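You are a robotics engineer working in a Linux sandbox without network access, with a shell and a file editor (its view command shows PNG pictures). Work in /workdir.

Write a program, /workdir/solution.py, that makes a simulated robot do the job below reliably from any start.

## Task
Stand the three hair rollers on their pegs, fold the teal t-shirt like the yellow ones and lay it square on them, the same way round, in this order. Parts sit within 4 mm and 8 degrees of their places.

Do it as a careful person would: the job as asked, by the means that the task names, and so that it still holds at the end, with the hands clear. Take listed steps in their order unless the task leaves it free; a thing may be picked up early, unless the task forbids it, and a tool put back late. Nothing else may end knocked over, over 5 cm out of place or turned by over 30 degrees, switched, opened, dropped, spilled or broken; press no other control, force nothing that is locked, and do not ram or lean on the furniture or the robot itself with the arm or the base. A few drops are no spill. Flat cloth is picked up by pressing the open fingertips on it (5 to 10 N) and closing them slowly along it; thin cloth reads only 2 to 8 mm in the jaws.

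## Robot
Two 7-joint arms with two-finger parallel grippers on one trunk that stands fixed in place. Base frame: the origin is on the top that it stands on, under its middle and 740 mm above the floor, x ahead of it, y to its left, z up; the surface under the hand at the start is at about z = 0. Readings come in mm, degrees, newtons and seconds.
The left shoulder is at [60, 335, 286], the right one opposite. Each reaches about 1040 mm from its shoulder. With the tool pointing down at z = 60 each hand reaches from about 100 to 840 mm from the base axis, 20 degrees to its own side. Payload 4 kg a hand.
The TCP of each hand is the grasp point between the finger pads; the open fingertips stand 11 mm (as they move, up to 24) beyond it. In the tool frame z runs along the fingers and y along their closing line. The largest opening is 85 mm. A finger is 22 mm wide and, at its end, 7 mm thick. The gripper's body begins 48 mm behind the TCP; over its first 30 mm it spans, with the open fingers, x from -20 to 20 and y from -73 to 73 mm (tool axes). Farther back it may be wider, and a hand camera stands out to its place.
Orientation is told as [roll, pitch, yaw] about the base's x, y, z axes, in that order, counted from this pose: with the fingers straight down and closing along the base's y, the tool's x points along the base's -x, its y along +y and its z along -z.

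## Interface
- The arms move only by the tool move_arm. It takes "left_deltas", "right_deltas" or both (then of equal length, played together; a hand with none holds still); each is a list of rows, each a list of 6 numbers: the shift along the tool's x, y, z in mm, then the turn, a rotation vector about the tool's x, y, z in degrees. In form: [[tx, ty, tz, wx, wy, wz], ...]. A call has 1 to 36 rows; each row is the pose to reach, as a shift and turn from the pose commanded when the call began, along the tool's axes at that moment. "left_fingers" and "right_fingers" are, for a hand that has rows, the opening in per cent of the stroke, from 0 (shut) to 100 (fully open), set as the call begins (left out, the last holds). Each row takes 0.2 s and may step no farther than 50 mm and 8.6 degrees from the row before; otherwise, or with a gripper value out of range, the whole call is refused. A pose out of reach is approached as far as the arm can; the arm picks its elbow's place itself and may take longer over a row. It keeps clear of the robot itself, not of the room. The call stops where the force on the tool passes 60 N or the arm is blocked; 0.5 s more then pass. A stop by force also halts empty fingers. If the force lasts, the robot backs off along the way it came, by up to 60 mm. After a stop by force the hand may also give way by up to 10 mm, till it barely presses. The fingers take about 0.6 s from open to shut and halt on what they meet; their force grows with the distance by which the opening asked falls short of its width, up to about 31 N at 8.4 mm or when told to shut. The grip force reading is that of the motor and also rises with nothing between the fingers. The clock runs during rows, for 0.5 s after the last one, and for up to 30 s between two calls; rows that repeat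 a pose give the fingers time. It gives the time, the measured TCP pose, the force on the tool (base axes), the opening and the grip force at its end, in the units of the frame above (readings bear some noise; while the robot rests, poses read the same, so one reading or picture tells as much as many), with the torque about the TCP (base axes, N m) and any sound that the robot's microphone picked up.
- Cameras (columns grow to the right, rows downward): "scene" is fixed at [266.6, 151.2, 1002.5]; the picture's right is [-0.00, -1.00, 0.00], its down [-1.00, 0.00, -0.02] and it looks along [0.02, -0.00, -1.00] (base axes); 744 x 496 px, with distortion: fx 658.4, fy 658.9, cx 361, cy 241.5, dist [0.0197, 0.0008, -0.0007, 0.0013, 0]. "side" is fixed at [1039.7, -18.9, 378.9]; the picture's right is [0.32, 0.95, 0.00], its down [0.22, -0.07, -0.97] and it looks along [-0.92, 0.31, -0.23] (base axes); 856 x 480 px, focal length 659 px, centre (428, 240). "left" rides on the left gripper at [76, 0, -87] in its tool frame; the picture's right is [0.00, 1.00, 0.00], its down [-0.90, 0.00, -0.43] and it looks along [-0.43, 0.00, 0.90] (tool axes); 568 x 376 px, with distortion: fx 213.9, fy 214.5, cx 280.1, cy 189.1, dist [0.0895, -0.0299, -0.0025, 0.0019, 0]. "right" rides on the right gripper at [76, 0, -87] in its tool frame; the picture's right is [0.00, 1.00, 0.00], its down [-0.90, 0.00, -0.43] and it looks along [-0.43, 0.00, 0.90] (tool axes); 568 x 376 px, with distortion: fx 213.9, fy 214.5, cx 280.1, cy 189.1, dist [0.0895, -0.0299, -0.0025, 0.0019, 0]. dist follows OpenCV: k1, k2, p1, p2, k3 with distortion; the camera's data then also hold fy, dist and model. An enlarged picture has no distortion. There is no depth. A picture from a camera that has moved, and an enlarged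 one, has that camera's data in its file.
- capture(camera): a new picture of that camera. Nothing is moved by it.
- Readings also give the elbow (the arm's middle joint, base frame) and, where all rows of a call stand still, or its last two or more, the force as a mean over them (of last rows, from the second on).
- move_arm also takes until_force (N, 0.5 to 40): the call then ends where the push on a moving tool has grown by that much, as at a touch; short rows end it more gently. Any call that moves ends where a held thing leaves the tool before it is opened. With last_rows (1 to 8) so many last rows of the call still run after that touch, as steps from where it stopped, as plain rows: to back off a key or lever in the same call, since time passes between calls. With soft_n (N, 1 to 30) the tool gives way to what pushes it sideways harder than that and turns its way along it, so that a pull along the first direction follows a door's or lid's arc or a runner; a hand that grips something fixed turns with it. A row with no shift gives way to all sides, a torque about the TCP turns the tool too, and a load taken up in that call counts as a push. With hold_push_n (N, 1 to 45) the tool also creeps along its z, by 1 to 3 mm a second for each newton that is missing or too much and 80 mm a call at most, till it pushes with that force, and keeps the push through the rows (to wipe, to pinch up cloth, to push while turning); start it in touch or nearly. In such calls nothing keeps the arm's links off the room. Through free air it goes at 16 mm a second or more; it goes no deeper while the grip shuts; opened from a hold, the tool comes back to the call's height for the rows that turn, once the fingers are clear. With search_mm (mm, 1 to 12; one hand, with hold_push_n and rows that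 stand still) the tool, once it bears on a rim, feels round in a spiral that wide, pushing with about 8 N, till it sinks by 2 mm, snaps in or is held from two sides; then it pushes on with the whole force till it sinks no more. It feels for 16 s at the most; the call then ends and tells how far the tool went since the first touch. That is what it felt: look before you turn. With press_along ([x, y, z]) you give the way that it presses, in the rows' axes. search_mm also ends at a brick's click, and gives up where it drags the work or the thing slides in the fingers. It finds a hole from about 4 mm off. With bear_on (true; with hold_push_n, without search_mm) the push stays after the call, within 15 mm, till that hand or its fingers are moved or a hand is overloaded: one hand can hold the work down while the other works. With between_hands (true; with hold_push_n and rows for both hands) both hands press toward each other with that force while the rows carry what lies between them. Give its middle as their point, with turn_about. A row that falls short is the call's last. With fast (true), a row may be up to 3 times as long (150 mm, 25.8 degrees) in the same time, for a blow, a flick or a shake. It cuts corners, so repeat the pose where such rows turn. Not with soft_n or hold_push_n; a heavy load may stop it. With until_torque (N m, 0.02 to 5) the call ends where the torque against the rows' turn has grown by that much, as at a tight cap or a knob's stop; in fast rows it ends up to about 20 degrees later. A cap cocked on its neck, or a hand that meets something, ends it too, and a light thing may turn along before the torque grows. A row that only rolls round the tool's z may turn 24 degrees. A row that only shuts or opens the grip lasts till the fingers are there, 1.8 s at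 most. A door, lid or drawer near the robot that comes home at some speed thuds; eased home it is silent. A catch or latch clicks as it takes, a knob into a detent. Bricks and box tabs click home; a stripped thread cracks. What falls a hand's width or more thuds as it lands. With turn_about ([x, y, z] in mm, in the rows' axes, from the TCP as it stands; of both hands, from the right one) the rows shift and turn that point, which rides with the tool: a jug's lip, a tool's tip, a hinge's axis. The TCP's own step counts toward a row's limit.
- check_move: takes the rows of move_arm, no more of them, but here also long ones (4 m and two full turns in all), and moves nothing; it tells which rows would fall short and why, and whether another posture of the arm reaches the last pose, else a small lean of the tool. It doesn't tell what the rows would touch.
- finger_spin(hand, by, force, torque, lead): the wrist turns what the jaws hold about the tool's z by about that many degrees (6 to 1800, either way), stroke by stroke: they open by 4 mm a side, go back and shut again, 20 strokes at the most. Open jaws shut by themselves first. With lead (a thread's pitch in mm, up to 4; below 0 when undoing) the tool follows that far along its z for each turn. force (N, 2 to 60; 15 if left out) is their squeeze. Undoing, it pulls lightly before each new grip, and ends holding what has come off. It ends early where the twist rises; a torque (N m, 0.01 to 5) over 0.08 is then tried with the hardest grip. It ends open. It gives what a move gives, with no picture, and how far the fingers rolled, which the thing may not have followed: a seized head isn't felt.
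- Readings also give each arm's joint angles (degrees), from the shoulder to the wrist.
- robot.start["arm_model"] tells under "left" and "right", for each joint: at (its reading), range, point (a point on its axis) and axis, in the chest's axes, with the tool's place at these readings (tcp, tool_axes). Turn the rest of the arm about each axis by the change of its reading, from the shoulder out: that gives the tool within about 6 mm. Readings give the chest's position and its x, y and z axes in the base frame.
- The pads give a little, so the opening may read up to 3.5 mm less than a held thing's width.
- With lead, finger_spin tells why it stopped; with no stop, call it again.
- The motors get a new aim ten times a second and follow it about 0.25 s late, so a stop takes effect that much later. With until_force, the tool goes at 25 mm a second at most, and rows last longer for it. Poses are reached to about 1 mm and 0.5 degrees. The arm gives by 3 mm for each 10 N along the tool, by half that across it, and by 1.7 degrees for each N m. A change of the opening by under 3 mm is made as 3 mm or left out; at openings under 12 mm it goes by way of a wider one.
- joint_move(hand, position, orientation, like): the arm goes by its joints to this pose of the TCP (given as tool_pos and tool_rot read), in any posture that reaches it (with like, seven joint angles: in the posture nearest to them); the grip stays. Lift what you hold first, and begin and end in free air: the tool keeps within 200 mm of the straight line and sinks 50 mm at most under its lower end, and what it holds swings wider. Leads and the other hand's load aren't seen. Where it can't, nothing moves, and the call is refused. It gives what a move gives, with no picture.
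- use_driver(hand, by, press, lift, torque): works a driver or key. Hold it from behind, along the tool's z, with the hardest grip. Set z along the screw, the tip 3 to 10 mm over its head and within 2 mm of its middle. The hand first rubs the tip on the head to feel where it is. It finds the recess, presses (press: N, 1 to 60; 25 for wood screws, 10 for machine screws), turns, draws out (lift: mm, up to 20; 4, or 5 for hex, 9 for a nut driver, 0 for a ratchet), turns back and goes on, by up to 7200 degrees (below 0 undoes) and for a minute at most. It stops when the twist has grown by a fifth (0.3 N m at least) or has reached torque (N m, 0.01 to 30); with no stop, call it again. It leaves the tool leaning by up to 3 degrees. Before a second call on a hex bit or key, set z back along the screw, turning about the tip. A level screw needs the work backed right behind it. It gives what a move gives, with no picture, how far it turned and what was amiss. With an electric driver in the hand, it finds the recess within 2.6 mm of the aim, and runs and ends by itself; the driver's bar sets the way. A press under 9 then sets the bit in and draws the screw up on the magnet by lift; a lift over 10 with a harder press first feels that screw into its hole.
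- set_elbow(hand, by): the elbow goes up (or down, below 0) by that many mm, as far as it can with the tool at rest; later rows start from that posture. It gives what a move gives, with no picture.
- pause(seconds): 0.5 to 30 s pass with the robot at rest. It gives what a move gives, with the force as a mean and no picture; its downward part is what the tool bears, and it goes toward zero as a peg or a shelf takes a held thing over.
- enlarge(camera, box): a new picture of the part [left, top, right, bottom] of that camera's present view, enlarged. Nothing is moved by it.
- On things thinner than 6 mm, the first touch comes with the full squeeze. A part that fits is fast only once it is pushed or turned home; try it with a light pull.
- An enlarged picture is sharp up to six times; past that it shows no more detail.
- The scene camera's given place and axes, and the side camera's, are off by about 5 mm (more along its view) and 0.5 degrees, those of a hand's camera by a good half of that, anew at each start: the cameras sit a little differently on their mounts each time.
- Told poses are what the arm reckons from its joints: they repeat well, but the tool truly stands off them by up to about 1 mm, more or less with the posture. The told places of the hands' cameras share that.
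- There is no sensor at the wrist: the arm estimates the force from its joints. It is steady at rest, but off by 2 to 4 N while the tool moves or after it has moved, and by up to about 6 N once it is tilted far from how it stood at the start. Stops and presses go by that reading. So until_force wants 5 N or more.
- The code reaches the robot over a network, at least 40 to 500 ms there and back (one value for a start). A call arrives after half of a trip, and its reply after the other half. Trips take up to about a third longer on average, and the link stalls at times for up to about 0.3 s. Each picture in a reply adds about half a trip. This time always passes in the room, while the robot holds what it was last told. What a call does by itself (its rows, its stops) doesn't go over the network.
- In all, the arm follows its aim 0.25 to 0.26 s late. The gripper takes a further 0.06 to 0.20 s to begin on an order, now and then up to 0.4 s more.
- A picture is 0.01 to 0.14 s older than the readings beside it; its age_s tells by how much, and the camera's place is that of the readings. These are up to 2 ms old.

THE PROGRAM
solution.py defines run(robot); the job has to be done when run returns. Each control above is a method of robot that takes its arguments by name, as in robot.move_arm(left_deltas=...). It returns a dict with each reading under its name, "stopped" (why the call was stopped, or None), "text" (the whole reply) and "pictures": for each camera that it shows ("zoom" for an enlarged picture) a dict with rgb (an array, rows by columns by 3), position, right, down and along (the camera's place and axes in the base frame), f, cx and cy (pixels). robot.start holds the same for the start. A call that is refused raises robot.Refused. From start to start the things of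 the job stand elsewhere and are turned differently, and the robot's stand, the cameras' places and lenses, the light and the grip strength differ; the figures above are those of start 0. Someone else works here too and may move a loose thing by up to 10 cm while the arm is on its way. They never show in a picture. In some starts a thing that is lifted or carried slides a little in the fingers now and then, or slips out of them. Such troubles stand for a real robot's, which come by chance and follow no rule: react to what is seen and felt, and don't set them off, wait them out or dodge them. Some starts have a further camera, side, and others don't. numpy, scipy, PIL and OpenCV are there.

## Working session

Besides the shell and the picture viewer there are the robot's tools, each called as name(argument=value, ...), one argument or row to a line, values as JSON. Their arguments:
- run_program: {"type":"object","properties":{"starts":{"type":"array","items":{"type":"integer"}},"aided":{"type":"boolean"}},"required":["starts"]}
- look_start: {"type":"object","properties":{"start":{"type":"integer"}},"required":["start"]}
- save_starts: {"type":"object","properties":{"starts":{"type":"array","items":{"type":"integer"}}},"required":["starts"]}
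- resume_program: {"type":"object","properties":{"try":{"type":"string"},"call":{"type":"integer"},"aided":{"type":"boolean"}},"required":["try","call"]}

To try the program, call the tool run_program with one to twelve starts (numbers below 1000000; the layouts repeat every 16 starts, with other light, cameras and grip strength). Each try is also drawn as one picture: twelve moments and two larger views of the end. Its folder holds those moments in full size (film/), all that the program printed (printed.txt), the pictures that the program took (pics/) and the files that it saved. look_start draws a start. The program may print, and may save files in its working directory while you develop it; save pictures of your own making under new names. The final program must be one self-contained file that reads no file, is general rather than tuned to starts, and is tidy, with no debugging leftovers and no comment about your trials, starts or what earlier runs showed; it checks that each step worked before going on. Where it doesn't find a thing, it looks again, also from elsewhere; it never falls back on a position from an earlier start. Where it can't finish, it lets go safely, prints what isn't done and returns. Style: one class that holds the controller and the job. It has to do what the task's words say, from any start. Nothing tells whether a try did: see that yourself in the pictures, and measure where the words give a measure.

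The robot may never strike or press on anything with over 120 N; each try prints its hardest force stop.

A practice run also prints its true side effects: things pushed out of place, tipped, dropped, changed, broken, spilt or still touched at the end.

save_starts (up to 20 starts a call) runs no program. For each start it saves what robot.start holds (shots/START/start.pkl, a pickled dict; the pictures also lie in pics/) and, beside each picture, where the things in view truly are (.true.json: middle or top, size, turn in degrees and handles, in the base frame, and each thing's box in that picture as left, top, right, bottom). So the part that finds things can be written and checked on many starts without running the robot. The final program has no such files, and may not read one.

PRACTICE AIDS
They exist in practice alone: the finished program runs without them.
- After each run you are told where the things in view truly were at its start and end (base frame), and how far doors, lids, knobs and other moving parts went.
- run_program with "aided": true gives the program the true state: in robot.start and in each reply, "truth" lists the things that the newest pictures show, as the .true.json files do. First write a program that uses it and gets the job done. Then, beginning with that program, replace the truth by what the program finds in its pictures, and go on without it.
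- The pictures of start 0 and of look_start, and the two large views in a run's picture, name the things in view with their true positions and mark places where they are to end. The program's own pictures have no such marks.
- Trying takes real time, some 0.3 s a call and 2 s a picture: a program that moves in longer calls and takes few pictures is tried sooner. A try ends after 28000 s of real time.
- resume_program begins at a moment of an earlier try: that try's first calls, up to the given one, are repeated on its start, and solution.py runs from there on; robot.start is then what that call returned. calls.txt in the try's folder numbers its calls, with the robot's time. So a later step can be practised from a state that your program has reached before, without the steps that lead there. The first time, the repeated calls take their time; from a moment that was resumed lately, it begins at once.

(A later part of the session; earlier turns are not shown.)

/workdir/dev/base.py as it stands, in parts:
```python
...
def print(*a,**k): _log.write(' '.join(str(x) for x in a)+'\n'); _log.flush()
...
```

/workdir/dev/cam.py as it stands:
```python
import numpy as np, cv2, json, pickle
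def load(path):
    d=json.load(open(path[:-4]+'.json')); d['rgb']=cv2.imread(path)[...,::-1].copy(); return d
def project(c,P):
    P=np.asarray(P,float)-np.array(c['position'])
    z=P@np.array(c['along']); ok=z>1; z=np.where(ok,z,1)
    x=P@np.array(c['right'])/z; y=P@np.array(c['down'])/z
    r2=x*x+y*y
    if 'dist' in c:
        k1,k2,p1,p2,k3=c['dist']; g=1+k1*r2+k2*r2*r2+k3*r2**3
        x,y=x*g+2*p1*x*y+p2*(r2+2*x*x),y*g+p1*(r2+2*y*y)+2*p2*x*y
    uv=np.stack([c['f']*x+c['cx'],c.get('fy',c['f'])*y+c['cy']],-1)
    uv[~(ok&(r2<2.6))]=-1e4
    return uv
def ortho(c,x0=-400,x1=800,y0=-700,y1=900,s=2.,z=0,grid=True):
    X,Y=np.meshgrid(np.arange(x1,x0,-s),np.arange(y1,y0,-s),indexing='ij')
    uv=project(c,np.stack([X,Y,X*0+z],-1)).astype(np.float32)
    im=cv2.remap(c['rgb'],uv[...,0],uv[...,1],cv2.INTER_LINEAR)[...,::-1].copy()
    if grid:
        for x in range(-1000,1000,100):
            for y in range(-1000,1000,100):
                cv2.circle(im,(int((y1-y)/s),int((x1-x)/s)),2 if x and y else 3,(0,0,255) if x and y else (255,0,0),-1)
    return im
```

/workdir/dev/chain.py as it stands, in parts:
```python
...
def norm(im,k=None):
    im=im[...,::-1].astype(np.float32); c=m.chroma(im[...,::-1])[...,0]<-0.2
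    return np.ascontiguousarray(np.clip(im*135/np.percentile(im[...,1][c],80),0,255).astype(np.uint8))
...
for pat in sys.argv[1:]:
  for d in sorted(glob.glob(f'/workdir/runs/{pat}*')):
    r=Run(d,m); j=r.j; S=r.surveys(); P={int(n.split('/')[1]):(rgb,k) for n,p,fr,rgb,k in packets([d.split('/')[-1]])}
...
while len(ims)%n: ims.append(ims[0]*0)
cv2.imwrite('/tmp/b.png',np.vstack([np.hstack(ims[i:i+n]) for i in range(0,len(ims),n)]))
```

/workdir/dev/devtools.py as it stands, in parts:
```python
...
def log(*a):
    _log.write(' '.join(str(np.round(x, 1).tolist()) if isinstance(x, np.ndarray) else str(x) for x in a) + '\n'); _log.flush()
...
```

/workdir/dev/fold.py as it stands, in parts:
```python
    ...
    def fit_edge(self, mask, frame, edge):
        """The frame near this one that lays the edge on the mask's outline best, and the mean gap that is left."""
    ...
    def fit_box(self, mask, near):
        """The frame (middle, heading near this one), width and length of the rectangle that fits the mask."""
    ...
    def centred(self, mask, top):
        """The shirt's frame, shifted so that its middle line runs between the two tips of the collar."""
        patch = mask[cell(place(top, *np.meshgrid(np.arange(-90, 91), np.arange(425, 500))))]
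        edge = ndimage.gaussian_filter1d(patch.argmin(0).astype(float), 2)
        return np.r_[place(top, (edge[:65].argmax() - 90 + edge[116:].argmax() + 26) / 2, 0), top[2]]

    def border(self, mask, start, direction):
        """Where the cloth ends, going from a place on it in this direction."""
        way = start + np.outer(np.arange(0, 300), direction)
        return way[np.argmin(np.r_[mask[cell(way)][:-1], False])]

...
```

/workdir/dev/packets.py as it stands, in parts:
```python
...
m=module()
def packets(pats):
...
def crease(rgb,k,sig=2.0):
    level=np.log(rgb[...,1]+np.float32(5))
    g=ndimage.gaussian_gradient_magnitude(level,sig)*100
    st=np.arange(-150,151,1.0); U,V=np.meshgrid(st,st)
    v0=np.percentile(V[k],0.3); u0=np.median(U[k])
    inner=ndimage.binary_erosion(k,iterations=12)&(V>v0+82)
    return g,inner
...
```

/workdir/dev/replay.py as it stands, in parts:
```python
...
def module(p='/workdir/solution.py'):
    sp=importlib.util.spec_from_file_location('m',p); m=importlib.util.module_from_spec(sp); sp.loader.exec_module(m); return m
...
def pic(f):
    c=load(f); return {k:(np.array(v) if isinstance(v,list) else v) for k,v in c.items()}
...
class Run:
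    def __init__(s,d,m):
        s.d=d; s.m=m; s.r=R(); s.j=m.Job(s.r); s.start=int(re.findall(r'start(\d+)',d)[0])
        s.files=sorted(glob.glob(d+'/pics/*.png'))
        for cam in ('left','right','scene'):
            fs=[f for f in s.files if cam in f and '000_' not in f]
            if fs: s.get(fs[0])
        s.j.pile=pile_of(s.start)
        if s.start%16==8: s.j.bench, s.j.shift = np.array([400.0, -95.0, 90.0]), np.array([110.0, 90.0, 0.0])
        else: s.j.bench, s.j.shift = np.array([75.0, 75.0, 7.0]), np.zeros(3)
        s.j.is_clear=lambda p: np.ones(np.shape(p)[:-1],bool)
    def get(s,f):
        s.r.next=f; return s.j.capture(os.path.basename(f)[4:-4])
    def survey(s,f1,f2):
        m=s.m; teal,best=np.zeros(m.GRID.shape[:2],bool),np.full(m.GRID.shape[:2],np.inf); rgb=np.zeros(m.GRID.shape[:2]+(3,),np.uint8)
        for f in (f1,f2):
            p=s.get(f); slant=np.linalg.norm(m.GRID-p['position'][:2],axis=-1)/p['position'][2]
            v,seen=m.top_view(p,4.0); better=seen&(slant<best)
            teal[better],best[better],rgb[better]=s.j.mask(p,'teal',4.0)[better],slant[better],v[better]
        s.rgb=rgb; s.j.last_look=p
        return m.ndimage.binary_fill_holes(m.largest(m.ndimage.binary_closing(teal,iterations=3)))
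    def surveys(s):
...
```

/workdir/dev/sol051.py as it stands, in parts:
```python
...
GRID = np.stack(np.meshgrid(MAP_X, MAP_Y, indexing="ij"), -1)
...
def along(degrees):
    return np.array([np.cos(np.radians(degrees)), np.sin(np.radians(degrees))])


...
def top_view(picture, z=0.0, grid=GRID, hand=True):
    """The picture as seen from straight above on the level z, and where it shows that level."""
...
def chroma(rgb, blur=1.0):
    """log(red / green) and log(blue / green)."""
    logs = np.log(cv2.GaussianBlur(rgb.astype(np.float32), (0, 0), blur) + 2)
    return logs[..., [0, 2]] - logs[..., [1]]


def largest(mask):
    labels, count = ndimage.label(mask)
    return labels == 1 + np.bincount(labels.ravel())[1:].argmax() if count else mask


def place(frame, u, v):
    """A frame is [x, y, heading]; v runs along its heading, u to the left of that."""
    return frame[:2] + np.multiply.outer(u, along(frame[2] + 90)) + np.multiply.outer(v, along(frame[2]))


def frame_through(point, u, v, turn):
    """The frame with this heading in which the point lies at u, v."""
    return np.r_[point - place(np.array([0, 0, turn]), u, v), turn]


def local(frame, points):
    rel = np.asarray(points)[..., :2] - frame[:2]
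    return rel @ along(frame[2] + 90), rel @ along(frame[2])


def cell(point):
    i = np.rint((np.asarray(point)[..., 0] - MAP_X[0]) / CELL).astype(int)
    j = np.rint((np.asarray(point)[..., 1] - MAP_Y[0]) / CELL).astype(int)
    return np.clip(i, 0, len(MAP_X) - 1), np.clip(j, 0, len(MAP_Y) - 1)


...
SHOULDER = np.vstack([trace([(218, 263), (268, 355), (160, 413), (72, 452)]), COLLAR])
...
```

View /tmp/a.png

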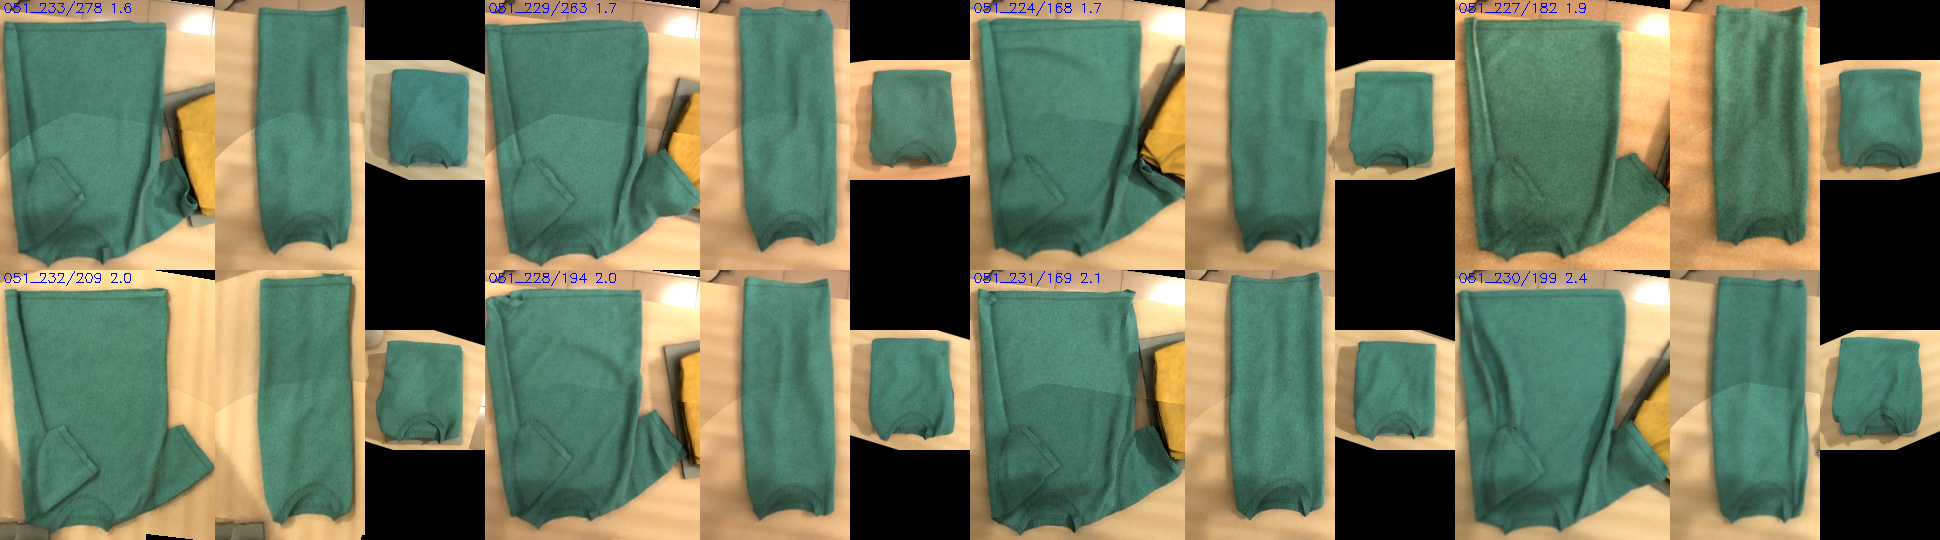

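View /tmp/c.png

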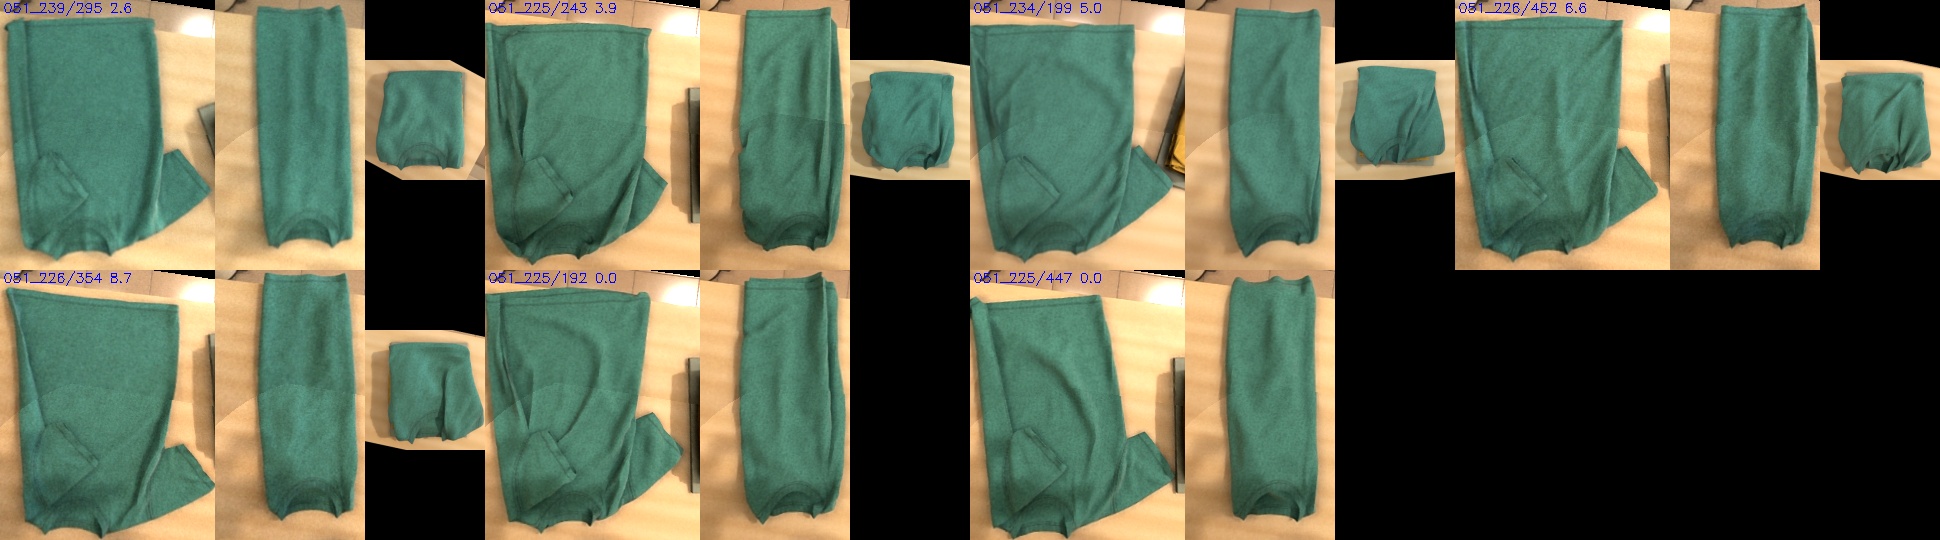

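```bash
cd /workdir; cat > dev/feat.py <<'E'
import sys; sys.path.insert(0,'/workdir/dev')
from replay import *
from scipy import ndimage
from packets import crease, m
data=pickle.load(open('/tmp/chain.pkl','rb'))
def grad(r,files,fr,us,vs,sig=2.0):
    g=m.place(fr,*np.meshgrid(us,vs)); out=np.zeros(g.shape[:2]); best=np.full(out.shape,np.inf)
    for f in files:
        p=r.get(f); v,seen=m.top_view(p,4.0,g); sl=np.linalg.norm(g-p['position'][:2],axis=-1)/p['position'][2]; b=seen&(sl<best)
        out[b]=100*ndimage.gaussian_gradient_magnitude(np.log(v[...,1]+np.float32(5)),sig)[b]; best[b]=sl[b]
    return out,g
rows=[]
for x in data:
    r=Run(x['run'],m); j=r.j; sc=0
    if x['packet']: g,inner=crease(*x['packet']); sc=np.percentile(g[inner],98.5)
    mask=r.survey(*x['lay'][:2])
    frame=m.frame_through(m.GRID[mask].mean(0),40,245,j.bench[2]+180)
    (top,tg),(hem,hg)=j.fit_edge(mask,frame,m.SHOULDER[22:]),j.fit_edge(mask,frame,m.HEM)
    top=j.centred(mask,top)
    up=m.along(top[2])
    prof=[m.local(top,j.border(mask,m.place(top,u,330),up))[1] for u in (72,89,120,160,200)]
    sleeve=m.local(top,m.GRID[mask])[0].max()
    G,g=grad(r,x['lay'][:2],top,np.arange(75,135.),np.arange(330,425.)); k=ndimage.binary_erosion(mask,iterations=4)[m.cell(g)]
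    lay=np.percentile(G[k],95)
    mask=r.survey(*x['strip'][:2]); fr,w,l=j.fit_box(mask,j.bench[2])
    G,g=grad(r,x['strip'][:2],fr,np.arange(-110,111.),np.arange(-l/2+70,l/2-40)); k=ndimage.binary_erosion(mask,iterations=4)[m.cell(g)]
    rows.append((sc or 20,f"{x['name']:12s} pk {sc:4.1f} | top {tg:.1f} hem {hg:.1f} turn {top[2]-hem[2]:4.0f} prof {np.round(prof)} sleeve {sleeve:.0f} sh {lay:.1f} | strip {w:.0f} {l:.0f} cr {np.round(np.percentile(G[k],[50,95,98.5,99.5]),1)}"))
for _,t in sorted(rows): print(t)
E
python3 dev/feat.py; ls runs/031_start205/pics | tail -12; cat dev/devtools.py
```

```text
051_233/278  pk  1.6 | top 3.3 hem 1.4 turn    3 prof [457. 455. 435. 419. 392.] sleeve 242 sh 7.1 | strip 178 464 cr [0.6 1.6 2.1 7.3]
051_229/263  pk  1.7 | top 4.2 hem 1.9 turn    6 prof [460. 455. 440. 414. 389.] sleeve 269 sh 6.7 | strip 181 459 cr [0.6 1.6 2.4 8.5]
051_224/168  pk  1.7 | top 4.0 hem 1.3 turn    3 prof [462. 459. 446. 426. 399.] sleeve 268 sh 8.2 | strip 183 459 cr [0.6 1.4 1.9 8.2]
051_227/182  pk  1.9 | top 3.2 hem 1.5 turn    6 prof [465. 458. 449. 430. 402.] sleeve 272 sh 3.9 | strip 182 457 cr [1.  2.7 3.5 8.1]
051_232/209  pk  2.0 | top 2.1 hem 1.7 turn   -3 prof [452. 448. 432. 418. 394.] sleeve 267 sh 2.3 | strip 178 472 cr [0.6 1.4 1.7 2.1]
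051_228/194  pk  2.0 | top 3.6 hem 1.3 turn    6 prof [457. 453. 441. 420. 396.] sleeve 258 sh 3.8 | strip 175 458 cr [0.6 1.6 2.2 7. ]
051_231/169  pk  2.1 | top 2.2 hem 2.3 turn   -3 prof [452. 448. 434. 416. 393.] sleeve 266 sh 4.1 | strip 181 464 cr [0.8 1.9 2.5 7.9]
051_230/199  pk  2.4 | top 2.4 hem 1.8 turn    3 prof [456. 449. 436. 416. 391.] sleeve 273 sh 8.1 | strip 181 470 cr [0.6 2.2 3.6 6.5]
051_239/295  pk  2.6 | top 2.7 hem 2.0 turn    0 prof [455. 450. 437. 421. 396.] sleeve 260 sh 3.4 | strip 178 461 cr [0.8 1.9 2.7 7.9]
051_225/243  pk  3.9 | top 4.0 hem 1.8 turn    9 prof [461. 450. 440. 422. 390.] sleeve 235 sh 6.2 | strip 195 465 cr [ 1.   4.9  8.6 10.9]
051_234/199  pk  5.0 | top 2.8 hem 1.8 turn    6 prof [462. 455. 440. 420. 396.] sleeve 257 sh 3.8 | strip 175 462 cr [0.7 2.1 3.1 6.4]
051_226/452  pk  6.6 | top 2.5 hem 1.1 turn    9 prof [458. 456. 442. 417. 397.] sleeve 246 sh 4.2 | strip 190 464 cr [ 1.   3.2  6.2 11.3]
051_226/354  pk  8.7 | top 2.3 hem 1.4 turn   -3 prof [456. 450. 437. 419. 396.] sleeve 269 sh 6.4 | strip 183 469 cr [0.8 2.  2.6 8.2]
051_225/192  pk  0.0 | top 3.3 hem 1.4 turn   12 prof [458. 454. 434. 416. 387.] sleeve 247 sh 7.3 | strip 195 465 cr [ 0.9  4.   7.8 12.6]
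051_225/447  pk  0.0 | top 1.6 hem 2.2 turn   -6 prof [450. 444. 429. 414. 395.] sleeve 266 sh 3.0 | strip 171 466 cr [0.8 2.1 3.  6.9]
178_side.json
178_side.png
181_side.json
181_side.png
185_right.json
185_right.png
186_zoom.json
186_zoom.png
187_side.json
187_side.png
191_left.json
191_left.png


import os, time, pickle, re
_log = open('log.txt', 'a')
def log(*a):
    _log.write(' '.join(str(np.round(x, 1).tolist()) if isinstance(x, np.ndarray) else str(x) for x in a) + '\n'); _log.flush()
_m = re.search(r'start(\d+)', os.getcwd())
START = int(_m.group(1)) if _m else -1
class Spy:
    cap = 1e9
    def __init__(s, robot):
        s.r = robot; s.start = robot.start; s.Refused = robot.Refused; s.n = 0; s.truth = None; s.t = robot.start.get('time', 0); s.things = {}
    def __getattr__(s, name):
        def call(**k):
            if s.t > s.cap: s.cap = 1e9; raise TimeoutError('dev limit')
            t = time.time(); L = getattr(s.r, name)(**k); s.n += 1
            for x in L.get('truth', []) or []:
                if 'teal' in x['name']: s.truth = x
            if 'time' in L:
                hs = [h for h in HANDS if h + '_deltas' in k or k.get('hand') == h]
                n = len(k[hs[0] + '_deltas']) if name == 'move_arm' else 0
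                I = lambda v: ','.join('%.0f' % a for a in v)
                log('#%d %s n=%d t=%.1f dt=%.1f real=%.0f' % (s.n, name[:4], n, L['time'], L['time'] - s.t, time.time() - t),
                    *['%s %s F%s w%.1f E%s J%s' % (h[0].upper(), I(L[h + '_tool_pos']), I(L[h + '_contact_force']), L[h + '_grip_width'], I(L[h + '_elbow'][:2]), I(L[h + '_joint angles'])) for h in hs],
                    (L['stopped'] or '')[:110], *[l[:400] for l in L['text'].split('\n') if re.search('hardest|sound|heard|short|reach', l)])
                s.t = L['time']
            else:
                log('#%d %s %s' % (s.n, name, k.get('camera', '')), *([np.array(s.truth['own_corners'], int), np.array(s.truth['neck'], int), s.truth['lies_open']] if s.truth and name == 'capture' else []))
            return L
        return call
class Dev(Job):
    k = 0
    end_zoom = None
    def capture(self, camera):
        if camera == 'side':
            try: return self.robot.capture(camera=camera)
            except self.robot.Refused: return None
        self.last = super().capture(camera)
        return self.last
    def note(self, *a):
        def f(x):
            if isinstance(x, np.ndarray): return np.round(x, 1).tolist()
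            if isinstance(x, (list, tuple)): return [f(y) for y in x]
            if isinstance(x, (float, np.floating)): return round(float(x), 2)
            return x
        log(*[f(x) for x in a])
    def pinch(self, grips, *a, **k):
        r = super().pinch(grips, *a, **k)
        return r
    def stretch(self, *a, **k):
        span = super().stretch(*a, **k)
        self.robot.capture(camera='scene'); tr = self.robot.truth
        if tr:
            P = np.array(tr['own_corners'] + [tr['neck']]); N = ['hem1', 'hem2', 'slv?1', 'slv?2', 'neck']
            log('HELD', *['%s=%s(%.0f)' % (h[0], N[np.linalg.norm(P - self.pose[h][:3], axis=1).argmin()], np.linalg.norm(P - self.pose[h][:3], axis=1).min()) for h in HANDS])
        return span
    def zoom(self, camera, point, r=100):
        pic = self.last
        px = project(pic, np.array([[point[0] + a, point[1] + b, 5] for a in (-r, r) for b in (-r, r)]))
        box = [int(v) for v in (*np.maximum(px.min(0), 0), *np.minimum(px.max(0), pic['rgb'].shape[1::-1]))]
        return self.robot.enlarge(camera=camera, box=box)['pictures']['zoom']
    def show(self, rgb, mask=None, marks=(), lines=(), name=''):
        im = np.ascontiguousarray(rgb[..., ::-1]); self.k += 1
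        tr = self.robot.truth
        with open('v%02d.pkl' % self.k, 'wb') as f: pickle.dump(dict(rgb=rgb, mask=mask, truth=tr, call=self.robot.n), f)
        px = lambda p: (int((p[1] - MAP_Y[0]) / CELL), int((p[0] - MAP_X[0]) / CELL))
        if mask is not None:
            cv2.drawContours(im, cv2.findContours(mask.astype(np.uint8), cv2.RETR_LIST, cv2.CHAIN_APPROX_NONE)[0], -1, (255, 255, 255), 1)
        if tr:
            for p, c in zip(tr['own_corners'] + [tr['neck']], [(0, 0, 255), (0, 140, 255), (255, 0, 0), (255, 200, 0), (255, 0, 255)]):
                cv2.circle(im, px(p), 4, c, -1 if p[2] < 70 else 1)
        for p in marks: cv2.drawMarker(im, px(p), (0, 255, 0), cv2.MARKER_CROSS, 10, 1)
        for l in lines: cv2.polylines(im, [np.array([px(p) for p in l])], False, (0, 255, 255), 1)
        im = np.ascontiguousarray(im[::-1, ::-1])
        cv2.imwrite('v%02d.png' % self.k, im)
        log('view', self.k, name)
    def enlarge(self, *a):
        self.z = super().enlarge(*a); return self.z
    def frontness(self, f):
        tr = self.robot.truth; score = super().frontness(f); face, n = None, np.zeros(3)
        if tr:
            h1, h2 = np.array(tr['own_corners'][:2]); n = np.array(tr['neck'])
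            face = float(np.cross(h2 - h1, n - (h1 + h2) / 2)[2]) > 0
        self.nz = getattr(self, 'nz', 0) + 1
        pickle.dump((self.z, f.copy(), bool(face), n), open('z%02d.pkl' % self.nz, 'wb'))
        log('FRONT %.1f' % score, {None: '?', True: 'F', False: 'B'}[face], *(['%.0f' % local(f, n)[0]] if tr else []))
        return score
```

```bash
cd /workdir; cat > dev/lays.py <<'E'
import sys; sys.path.insert(0,'/workdir/dev')
from replay import *
from scipy import ndimage
m=module()
def view(r,f1,f2,fr,us,vs):
    out=np.zeros((len(vs),len(us),3),np.uint8); best=np.full(out.shape[:2],np.inf); g=m.place(fr,*np.meshgrid(us,vs))
    for f in (f1,f2):
        p=r.get(f); v,seen=m.top_view(p,4.0,g); sl=np.linalg.norm(g-p['position'][:2],axis=-1)/p['position'][2]; b=seen&(sl<best); out[b]=v[b]; best[b]=sl[b]
    return out
def norm(im):
    im=im[...,::-1].astype(np.float32); c=m.chroma(im[...,::-1])[...,0]<-0.2
    return np.ascontiguousarray(np.clip((im*135/np.percentile(im[...,1][c],80)-40)*1.5,0,255).astype(np.uint8))
ims=[]; n=int(sys.argv[1]); sc=float(sys.argv[2])
for pat in sys.argv[3:]:
  for d in sorted(glob.glob(f'/workdir/runs/{pat}*')):
    r=Run(d,m); j=r.j
    for a,b,z in r.surveys():
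        im=norm(view(r,a,b,j.bench,np.arange(175,-295,-sc),np.arange(520,-10,-sc)))
        cv2.putText(im,d.split('start')[1]+'/'+os.path.basename(z)[:3],(3,12),0,0.45,(255,0,0),1); ims.append(im)
while len(ims)%n: ims.append(ims[0]*0)
cv2.imwrite('/tmp/b.png',np.vstack([np.hstack(ims[i:i+n]) for i in range(0,len(ims),n)]))
E
python3 dev/lays.py 9 2.2 051
```

```text
(no output)
```

View /tmp/b.png

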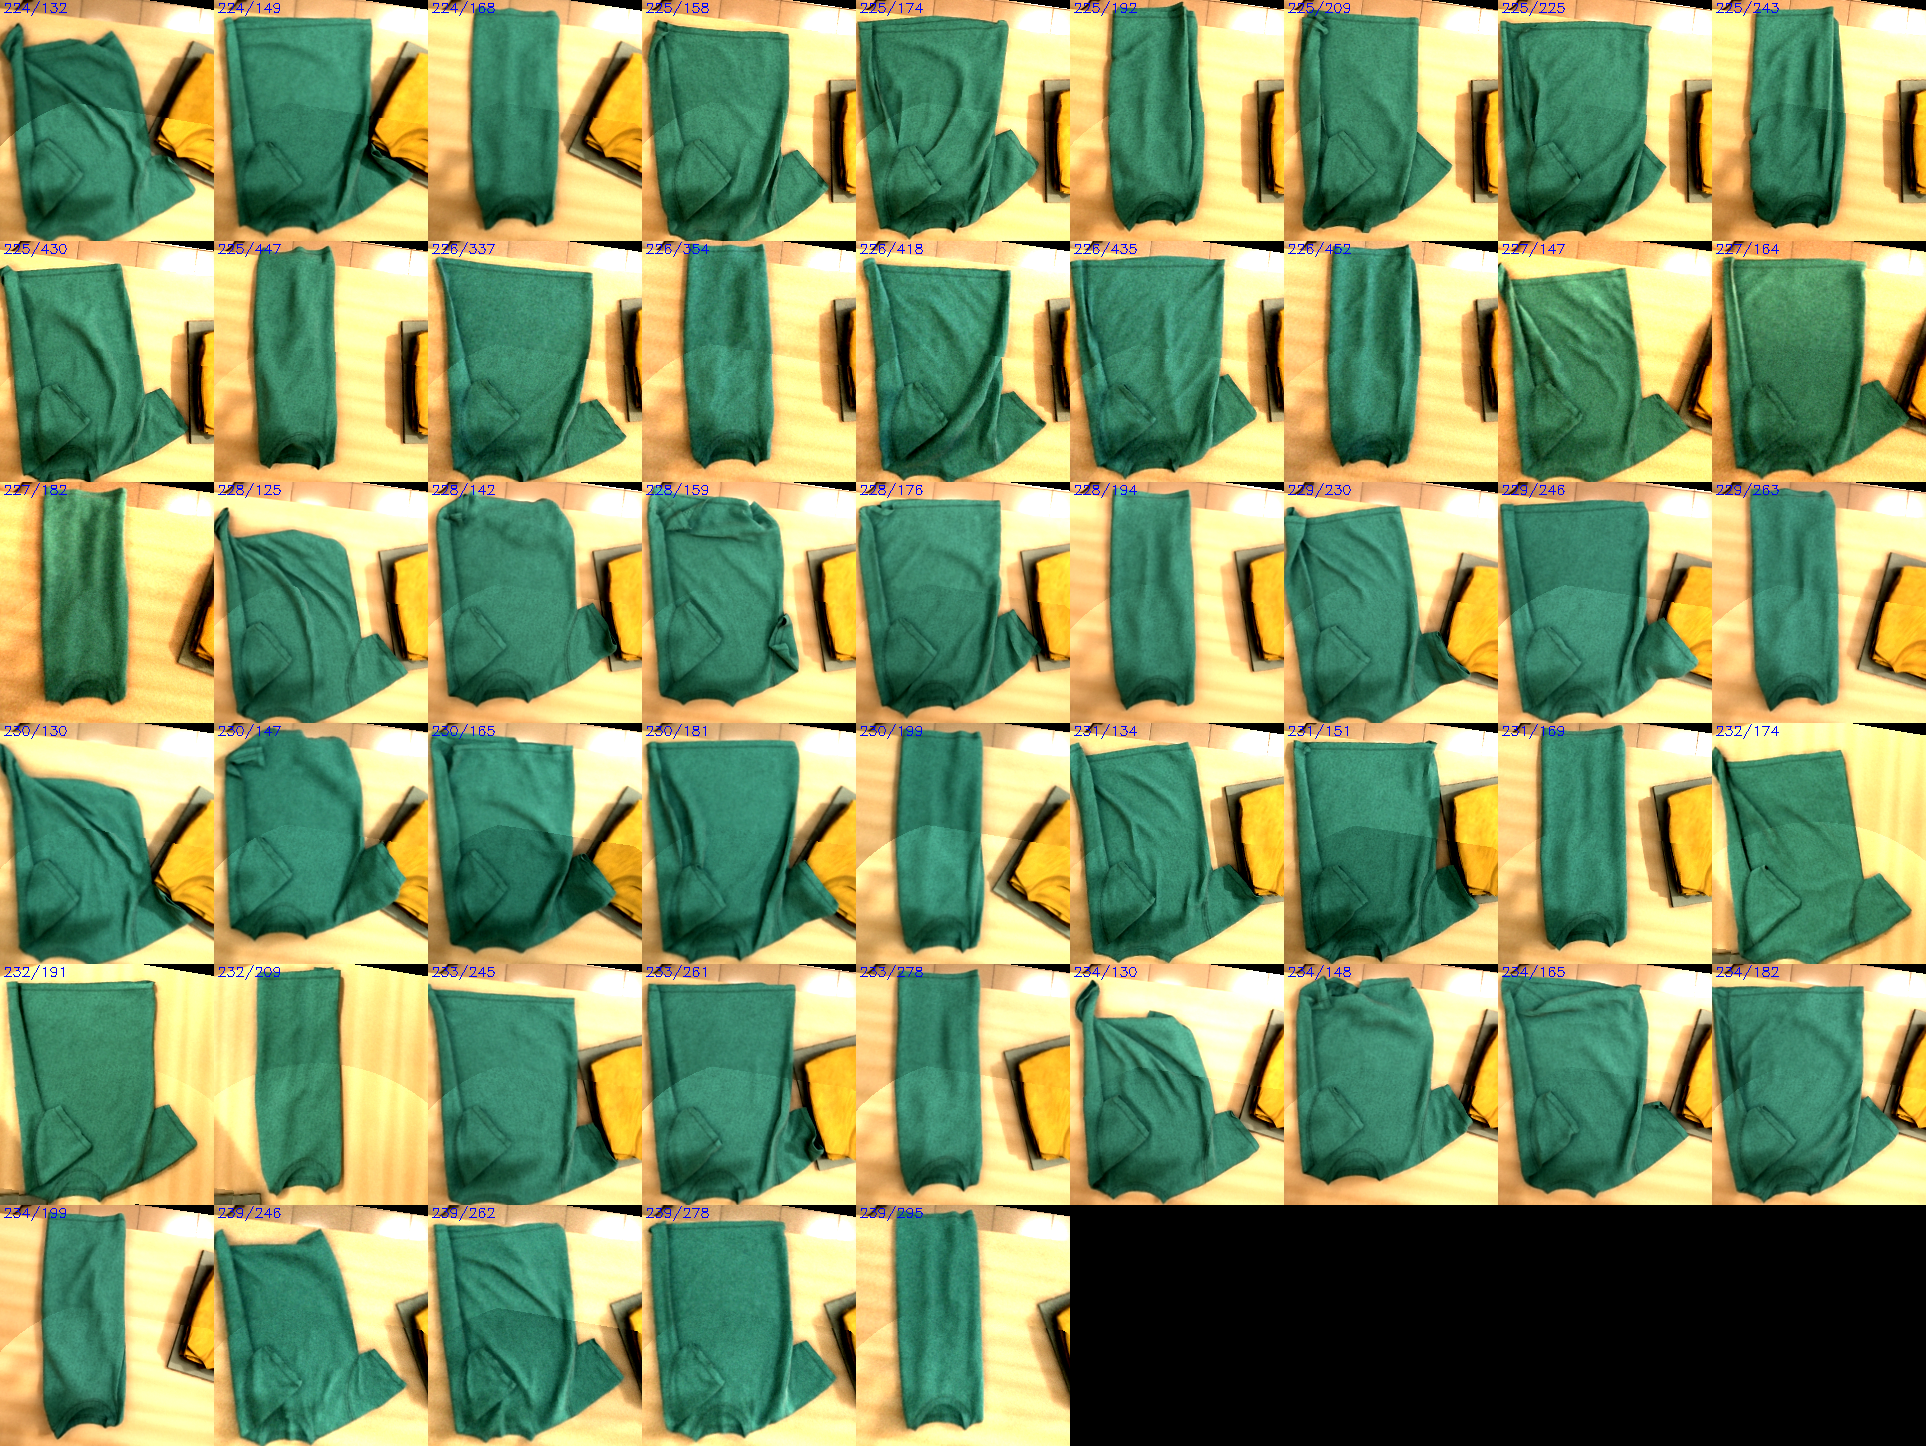

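```bash
cd /workdir; python3 - <<'E'
import json,glob
for s in range(16):
    T={}
    for f in glob.glob(f'shots/{s}/pics/*.true.json'):
        for x in json.load(open(f))['things']:
            if 'teal' in x['name']: T['teal']=[round(v) for v in x['centre'][:2]]
            if 'yellow' in x['name'] and x['centre'][2]>35: T['pile']=[round(v) for v in x['centre'][:2]]+[round(x['yaw'])]
    print(s,T)
E
grep -n "def turn_over" -A8 dev/fold.py; grep -n "def fold_sides" -A32 dev/fold.py; grep -n "def survey" -A18 dev/fold.py
```

```text
0 {'teal': [335, 81], 'pile': [375, -175, 73]}
1 {'teal': [318, 93], 'pile': [334, -246, 99]}
2 {'teal': [318, 93], 'pile': [380, -248, 102]}
3 {'teal': [309, 119], 'pile': [337, -259, 79]}
4 {'teal': [335, 81], 'pile': [370, -210, 107]}
5 {'teal': [309, 119], 'pile': [323, -187, 82]}
6 {'teal': [335, 81], 'pile': [323, -186, 67]}
7 {'teal': [326, 107], 'pile': [377, -179, 108]}
8 {'teal': [174, 143]}
9 {'teal': [326, 107], 'pile': [333, -184, 112]}
10 {'teal': [335, 81], 'pile': [379, -227, 81]}
11 {'teal': [335, 81], 'pile': [327, -210, 116]}
12 {'teal': [309, 119], 'pile': [313, -204, 99]}
13 {'teal': [326, 107], 'pile': [329, -271, 118]}
14 {'teal': [326, 107], 'pile': [330, -197, 110]}
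15 {'teal': [309, 119], 'pile': [337, -268, 118]}
161:    def turn_over(self, span, lead):
162-        """Draw the shirt, which hangs between the hands, onto the table from the right."""
163-        self.lead(self.pair(span, [(-280, 445, 20)], lead), speed=55, rest=3)
164-        self.capture("side")  # DEV
165-        self.lay(self.pair(span, [(-260, 400, 15), (-100, 235, 6), (70, 70, 0), (106, 34, 0)], lead), 36)
166-
167-    def lay_strip(self, span):
168-        """Draw the far side of the hanging shirt onto the table and lay the middle back over it, with the near side under."""
169-        self.lead(self.pair(span, [(-200, 430, 35)]), speed=55, rest=3)
173:    def fold_sides(self, slack):
174-        """Turn the shirt over until it lies smooth with its front up, and fold both sides under; False if it does not lie open."""
175-        before = np.inf
176-        for flips in range(7):
177-            mask = self.survey()
178-            if mask.sum() * CELL ** 2 < 70000 or mask[cell(self.pile[:2])]:
179-                return False
180-            frame = frame_through(GRID[mask].mean(0), 40, 245, self.bench[2] + 180)
181-            (top, top_gap), (hem, hem_gap) = self.fit_edge(mask, frame, SHOULDER[22:]), self.fit_edge(mask, frame, HEM)
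182-            length = dist(place(top, FOLD, 440), place(hem, FOLD, 0))
183-            self.note("ends", top, hem, top_gap, hem_gap, length)
184-            self.show(self.seen_rgb, mask, lines=[place(top, *SHOULDER[22:].T), place(hem, *HEM.T)])
185-            if top_gap > 6.5 or flips == 6:
186-                return False
187-            top = self.centred(mask, top)
188-            front = self.frontness(top)
189-            up, down = along(top[2]), -along(hem[2])
190-            front_up = front > 3.6 or front > max(before + 0.6, 2.6 - flips / 6)
191-            if front_up and max(top_gap - 1, hem_gap) < 3.2 + slack + flips / 2 and 410 < length < 480:
192-                self.lay_strip(self.lift(self.border(mask, place(top, FOLD, 390), up) - 24 * up,
193-                                         self.border(mask, place(hem, FOLD - 4, 60), down) - 24 * down, 50))
194-                return True
195-            corner = place(hem, 150, 28) if hem_gap < 4.5 else self.tip(mask, along(self.bench[2] - 50), 22)[0]
196-            self.turn_over(self.lift(self.border(mask, place(top, 120, 380), up) - 22 * up, corner, 44), 35)
197-            before = front
198-
199-    def check_strip(self, mask, slack):
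200-        """The frame of the folded strip, with its origin at the collar, if it is straight, of the right width and front up."""
201-        frame, _, length = self.fit_box(mask, self.bench[2])
202-        u, v = local(frame, GRID[mask])
203-        rows = [u[np.abs(v - at) < 10] for at in np.linspace(50 - length / 2, length / 2 - 30, 16)]
204-        crooked = np.abs(np.array([(-row.min(), row.max()) for row in rows if len(row)]) - FOLD - 1).max()
205-        frame[:2] = place(frame, 0, np.percentile(v, 0.3))
7:    def survey(self):
8-        """The shirt's outline on the map, from two looks of the left hand."""
9-        teal, best = np.zeros(GRID.shape[:2], bool), np.full(GRID.shape[:2], np.inf)
10-        rgb = np.zeros(GRID.shape[:2] + (3,), np.uint8)  # DEV
11-        self.lead({h: [self.above(h, 250)] for h in HANDS}, speed=110, jaws={h: 85 for h in HANDS})
12-        self.reset_postures()
13-        for point in (self.work(14, 339, 400), self.work(-12, 140, 290)):
14-            self.lead({"left": [point], "right": [PARK["right"]]}, {"left": self.bench[2] - 187, "right": -180}, 110, rest=1)
15-            self.last_look = picture = self.capture("left")
16-            slant = np.linalg.norm(GRID - picture["position"][:2], axis=-1) / picture["position"][2]
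17-            better = top_view(picture, 4.0)[1] & (slant < best)
18-            teal[better], best[better] = self.mask(picture, "teal", 4.0)[better], slant[better]
19-            rgb[better] = top_view(picture, 4.0)[0][better]  # DEV
20-        self.seen_rgb = rgb  # DEV
21-        self.shirt = ndimage.binary_fill_holes(largest(ndimage.binary_closing(teal, iterations=3)))
22-        return self.shirt
23-
24-    def fit_edge(self, mask, frame, edge):
25-        """The frame near this one that lays the edge on the mask's outline best, and the mean gap that is left."""
```

```bash
cd /workdir; cat > /tmp/t.py <<'E'
import sys; sys.path.insert(0,'/workdir/dev')
from replay import *
from scipy import ndimage
from packets import packets, crease, m
def shading(p,z):
    return 100*ndimage.gaussian_gradient_magnitude(np.log(m.top_view(p,z)[0][...,1]+np.float32(5)),1.0)/m.CELL
rows=[]
for name,p,fr,rgb,k in packets(['028','03','04','051']):
    g,inner=crease(rgb,k); old=np.percentile(g[inner],98.5)
    d='/workdir/runs/'+name.split('/')[0].replace('_','_start'); n=int(name.split('/')[1])
    f=[f for f in sorted(glob.glob(d+'/pics/*.png')) if int(os.path.basename(f)[:3])<n and ('left' in f or 'right' in f)][-1]
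    q=pic(f); v,seen=m.top_view(q,66); mask=ndimage.binary_fill_holes(m.largest((m.chroma(v)[...,0]<-0.2)&seen))
    G=shading(q,66); V=m.local(fr,m.GRID)[1]
    out=[np.percentile(G[ndimage.binary_erosion(mask,iterations=e)&(V>V[mask].min()+82)],[50,98.5]) for e in (4,5,6)]
    rows.append((old,name,np.round(out,1).tolist()))
for r in sorted(rows): print('%.1f'%r[0],*r[1:])
for x in pickle.load(open('/tmp/chain.pkl','rb')):
    r=Run(x['run'],m); j=r.j; mask=r.survey(*x['strip'][:2]); G=np.zeros(mask.shape); best=np.full(mask.shape,np.inf)
    for f in x['strip'][:2]:
        p=r.get(f); sl=np.linalg.norm(m.GRID-p['position'][:2],axis=-1)/p['position'][2]; b=m.top_view(p,4.0)[1]&(sl<best); G[b]=shading(p,4.0)[b]; best[b]=sl[b]
    fr,w,l=j.fit_box(mask,j.bench[2]); U,V=m.local(fr,m.GRID); v0=V[mask].min()
    tips=[V[mask&(U*s>0)].min() for s in (1,-1)]
    print(x['name'],[np.percentile(G[ndimage.binary_erosion(mask,iterations=e)&(V>v0+82)&(V<v0+430)],[50,97,98.5]).round(1).tolist() for e in (3,4,5)],'skew %.0f'%(tips[0]-tips[1]))
E
python3 /tmp/t.py
```

```text
1.5 028_92/213 [[0.6, 1.5], [0.6, 1.5], [0.6, 1.5]]
1.6 051_233/293 [[0.5, 1.5], [0.5, 1.5], [0.5, 1.5]]
1.7 051_229/278 [[0.6, 1.7], [0.6, 1.6], [0.6, 1.6]]
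1.7 046_214/187 [[0.7, 1.8], [0.7, 1.7], [0.6, 1.7]]
1.7 031_213/232 [[0.6, 1.6], [0.6, 1.6], [0.5, 1.5]]
1.7 051_224/184 [[0.6, 1.8], [0.6, 1.8], [0.6, 1.7]]
1.7 038_214/187 [[0.7, 1.8], [0.7, 1.8], [0.7, 1.8]]
1.7 031_214/185 [[0.7, 1.8], [0.7, 1.8], [0.7, 1.7]]
1.8 040_214/187 [[0.7, 2.0], [0.7, 1.9], [0.7, 1.8]]
1.8 036_214/187 [[0.7, 1.9], [0.7, 1.9], [0.7, 1.8]]
1.8 045_214/187 [[0.7, 1.9], [0.7, 1.9], [0.6, 1.8]]
1.8 037_214/187 [[0.7, 1.9], [0.7, 1.9], [0.7, 1.9]]
1.8 028_80/192 [[0.6, 1.8], [0.6, 1.7], [0.6, 1.6]]
1.9 028_87/184 [[0.6, 1.9], [0.6, 1.9], [0.6, 1.9]]
1.9 031_211/210 [[0.7, 2.2], [0.7, 2.1], [0.7, 2.0]]
1.9 051_227/198 [[0.7, 2.0], [0.7, 2.0], [0.7, 1.9]]
1.9 047_214/186 [[0.7, 2.0], [0.7, 1.9], [0.7, 1.9]]
1.9 028_84/188 [[0.6, 1.9], [0.6, 1.9], [0.6, 1.9]]
1.9 031_209/285 [[0.7, 2.0], [0.7, 2.0], [0.7, 1.9]]
2.0 051_232/225 [[0.6, 1.9], [0.6, 1.9], [0.6, 1.9]]
2.0 051_228/210 [[0.7, 2.0], [0.7, 2.0], [0.7, 2.0]]
2.1 028_93/192 [[0.7, 2.1], [0.6, 2.0], [0.6, 2.0]]
2.1 051_231/185 [[0.7, 2.1], [0.7, 2.1], [0.7, 2.1]]
2.2 031_201/364 [[0.7, 2.2], [0.7, 2.2], [0.7, 2.2]]
2.2 035_214/187 [[0.7, 2.4], [0.7, 2.4], [0.7, 2.3]]
2.3 028_82/263 [[0.6, 2.4], [0.6, 2.4], [0.6, 2.4]]
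2.4 051_230/215 [[0.6, 2.2], [0.6, 2.3], [0.6, 2.3]]
2.6 051_239/310 [[0.8, 2.8], [0.8, 2.7], [0.8, 2.5]]
2.6 039_214/187 [[0.8, 2.6], [0.8, 2.6], [0.8, 2.7]]
2.7 031_184/258 [[0.7, 2.5], [0.7, 2.5], [0.7, 2.5]]
3.2 031_205/186 [[0.6, 3.1], [0.6, 3.1], [0.6, 3.1]]
3.4 034_214/186 [[0.8, 3.9], [0.8, 3.8], [0.8, 3.7]]
3.9 051_225/258 [[0.8, 4.1], [0.9, 4.2], [0.9, 4.2]]
4.1 031_200/253 [[0.7, 3.2], [0.7, 3.2], [0.7, 3.3]]
5.0 051_234/215 [[0.7, 4.8], [0.7, 4.7], [0.7, 4.6]]
6.6 051_226/466 [[1.0, 5.7], [1.0, 5.8], [1.0, 5.8]]
7.2 028_83/246 [[1.2, 5.6], [1.2, 5.6], [1.2, 5.7]]
7.5 031_216/254 [[0.8, 7.1], [0.8, 7.2], [0.8, 7.3]]
8.7 051_226/368 [[0.8, 8.0], [0.8, 8.0], [0.8, 8.2]]
9.0 028_152/306 [[0.9, 7.9], [0.9, 8.0], [0.9, 8.1]]
14.1 031_202/220 [[1.9, 12.4], [2.0, 12.5], [2.0, 12.5]]
17.3 028_168/265 [[1.5, 14.2], [1.5, 14.2], [1.5, 14.3]]
051_224/168 [[0.6, 1.7, 2.0], [0.6, 1.6, 1.9], [0.6, 1.6, 1.9]] skew -8
051_225/192 [[0.9, 5.4, 7.5], [0.9, 5.4, 7.5], [0.9, 5.4, 7.7]] skew -10
051_225/243 [[1.0, 6.7, 8.4], [1.0, 6.7, 8.4], [1.0, 6.7, 8.5]] skew -1
051_225/447 [[0.8, 2.5, 3.1], [0.8, 2.4, 3.0], [0.8, 2.4, 3.0]] skew 5
051_226/354 [[0.9, 2.4, 2.7], [0.8, 2.3, 2.6], [0.8, 2.2, 2.6]] skew -4
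051_226/452 [[1.0, 4.0, 6.0], [1.0, 4.0, 6.1], [1.0, 3.9, 6.0]] skew 2
051_227/182 [[1.0, 3.3, 3.7], [1.0, 3.1, 3.5], [1.0, 3.0, 3.4]] skew 1
051_228/194 [[0.6, 1.9, 2.2], [0.6, 1.8, 2.2], [0.6, 1.8, 2.2]] skew -6
051_229/263 [[0.6, 2.0, 2.5], [0.6, 1.9, 2.3], [0.6, 1.8, 2.3]] skew -6
051_230/199 [[0.6, 2.7, 3.6], [0.6, 2.7, 3.7], [0.6, 2.7, 3.7]] skew -1
051_231/169 [[0.8, 2.3, 2.7], [0.8, 2.2, 2.6], [0.7, 2.1, 2.4]] skew -5
051_232/209 [[0.6, 1.6, 1.8], [0.6, 1.6, 1.7], [0.6, 1.5, 1.7]] skew -6
051_233/278 [[0.6, 1.8, 2.2], [0.6, 1.8, 2.1], [0.6, 1.8, 2.1]] skew -8
051_234/199 [[0.7, 2.6, 3.3], [0.7, 2.6, 3.2], [0.7, 2.5, 3.1]] skew -25
051_239/295 [[0.8, 2.3, 2.7], [0.8, 2.2, 2.6], [0.8, 2.2, 2.6]] skew 3
```

```bash
cd /workdir; cat > /tmp/t.py <<'E'
import sys; sys.path.insert(0,'/workdir/dev')
from replay import *
m=module()
for x in pickle.load(open('/tmp/chain.pkl','rb')):
    r=Run(x['run'],m); j=r.j; mask=r.survey(*x['strip'][:2])
    fr,w,l=j.fit_box(mask,j.bench[2]); U,V=m.local(fr,m.GRID[mask]); v0=np.percentile(V,.3)
    print(x['name'],fr.round(),[(int(U[abs(V-v0-a)<6].max()),int(U[abs(V-v0-a)<6].min())) for a in (40,100,170,242,320,400)])
E
python3 /tmp/t.py; python3 - <<'E'
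import cv2,glob,numpy as np
fs=['/workdir/runs/051_start225/film.png']
im=cv2.imread(fs[0]); print(im.shape); cv2.imwrite('/tmp/a.png',im[im.shape[0]//2:])
E
```

```text
051_224/168 [342.  92.   7.] [(77, -84), (88, -88), (92, -93), (94, -93), (94, -91), (91, -92)]
051_225/192 [344.  96.   8.] [(93, -90), (98, -100), (100, -104), (102, -102), (98, -91), (91, -92)]
051_225/243 [340.  96.   7.] [(92, -89), (99, -96), (103, -103), (102, -103), (96, -97), (93, -92)]
051_225/447 [339. 104.   8.] [(82, -82), (83, -87), (87, -85), (88, -85), (87, -83), (82, -86)]
051_226/354 [349.  95.   8.] [(85, -88), (88, -96), (95, -93), (96, -94), (93, -90), (86, -87)]
051_226/452 [347.  87.   6.] [(87, -83), (93, -92), (97, -95), (98, -100), (94, -96), (94, -90)]
051_227/182 [347.  99.   8.] [(89, -87), (92, -92), (94, -94), (93, -93), (90, -86), (87, -89)]
051_228/194 [342. 102.   8.] [(80, -86), (86, -90), (89, -90), (91, -87), (88, -86), (85, -85)]
051_229/263 [345. 101.   9.] [(83, -87), (91, -89), (92, -90), (92, -93), (89, -91), (90, -91)]
051_230/199 [340.  98.   7.] [(80, -85), (89, -92), (92, -94), (94, -88), (92, -89), (87, -90)]
051_231/169 [347.  95.   8.] [(86, -89), (91, -90), (94, -89), (91, -91), (89, -90), (88, -91)]
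051_232/209 [411. 174.  91.] [(82, -88), (87, -89), (93, -88), (92, -89), (87, -86), (85, -86)]
051_233/278 [342. 101.   8.] [(84, -87), (89, -90), (93, -89), (93, -89), (88, -86), (84, -89)]
051_234/199 [341.  98.   6.] [(78, -88), (85, -92), (85, -89), (92, -87), (91, -85), (86, -84)]
051_239/295 [346. 101.   9.] [(85, -88), (88, -90), (90, -89), (89, -88), (90, -89), (88, -87)]
(1000, 1280, 3)
```

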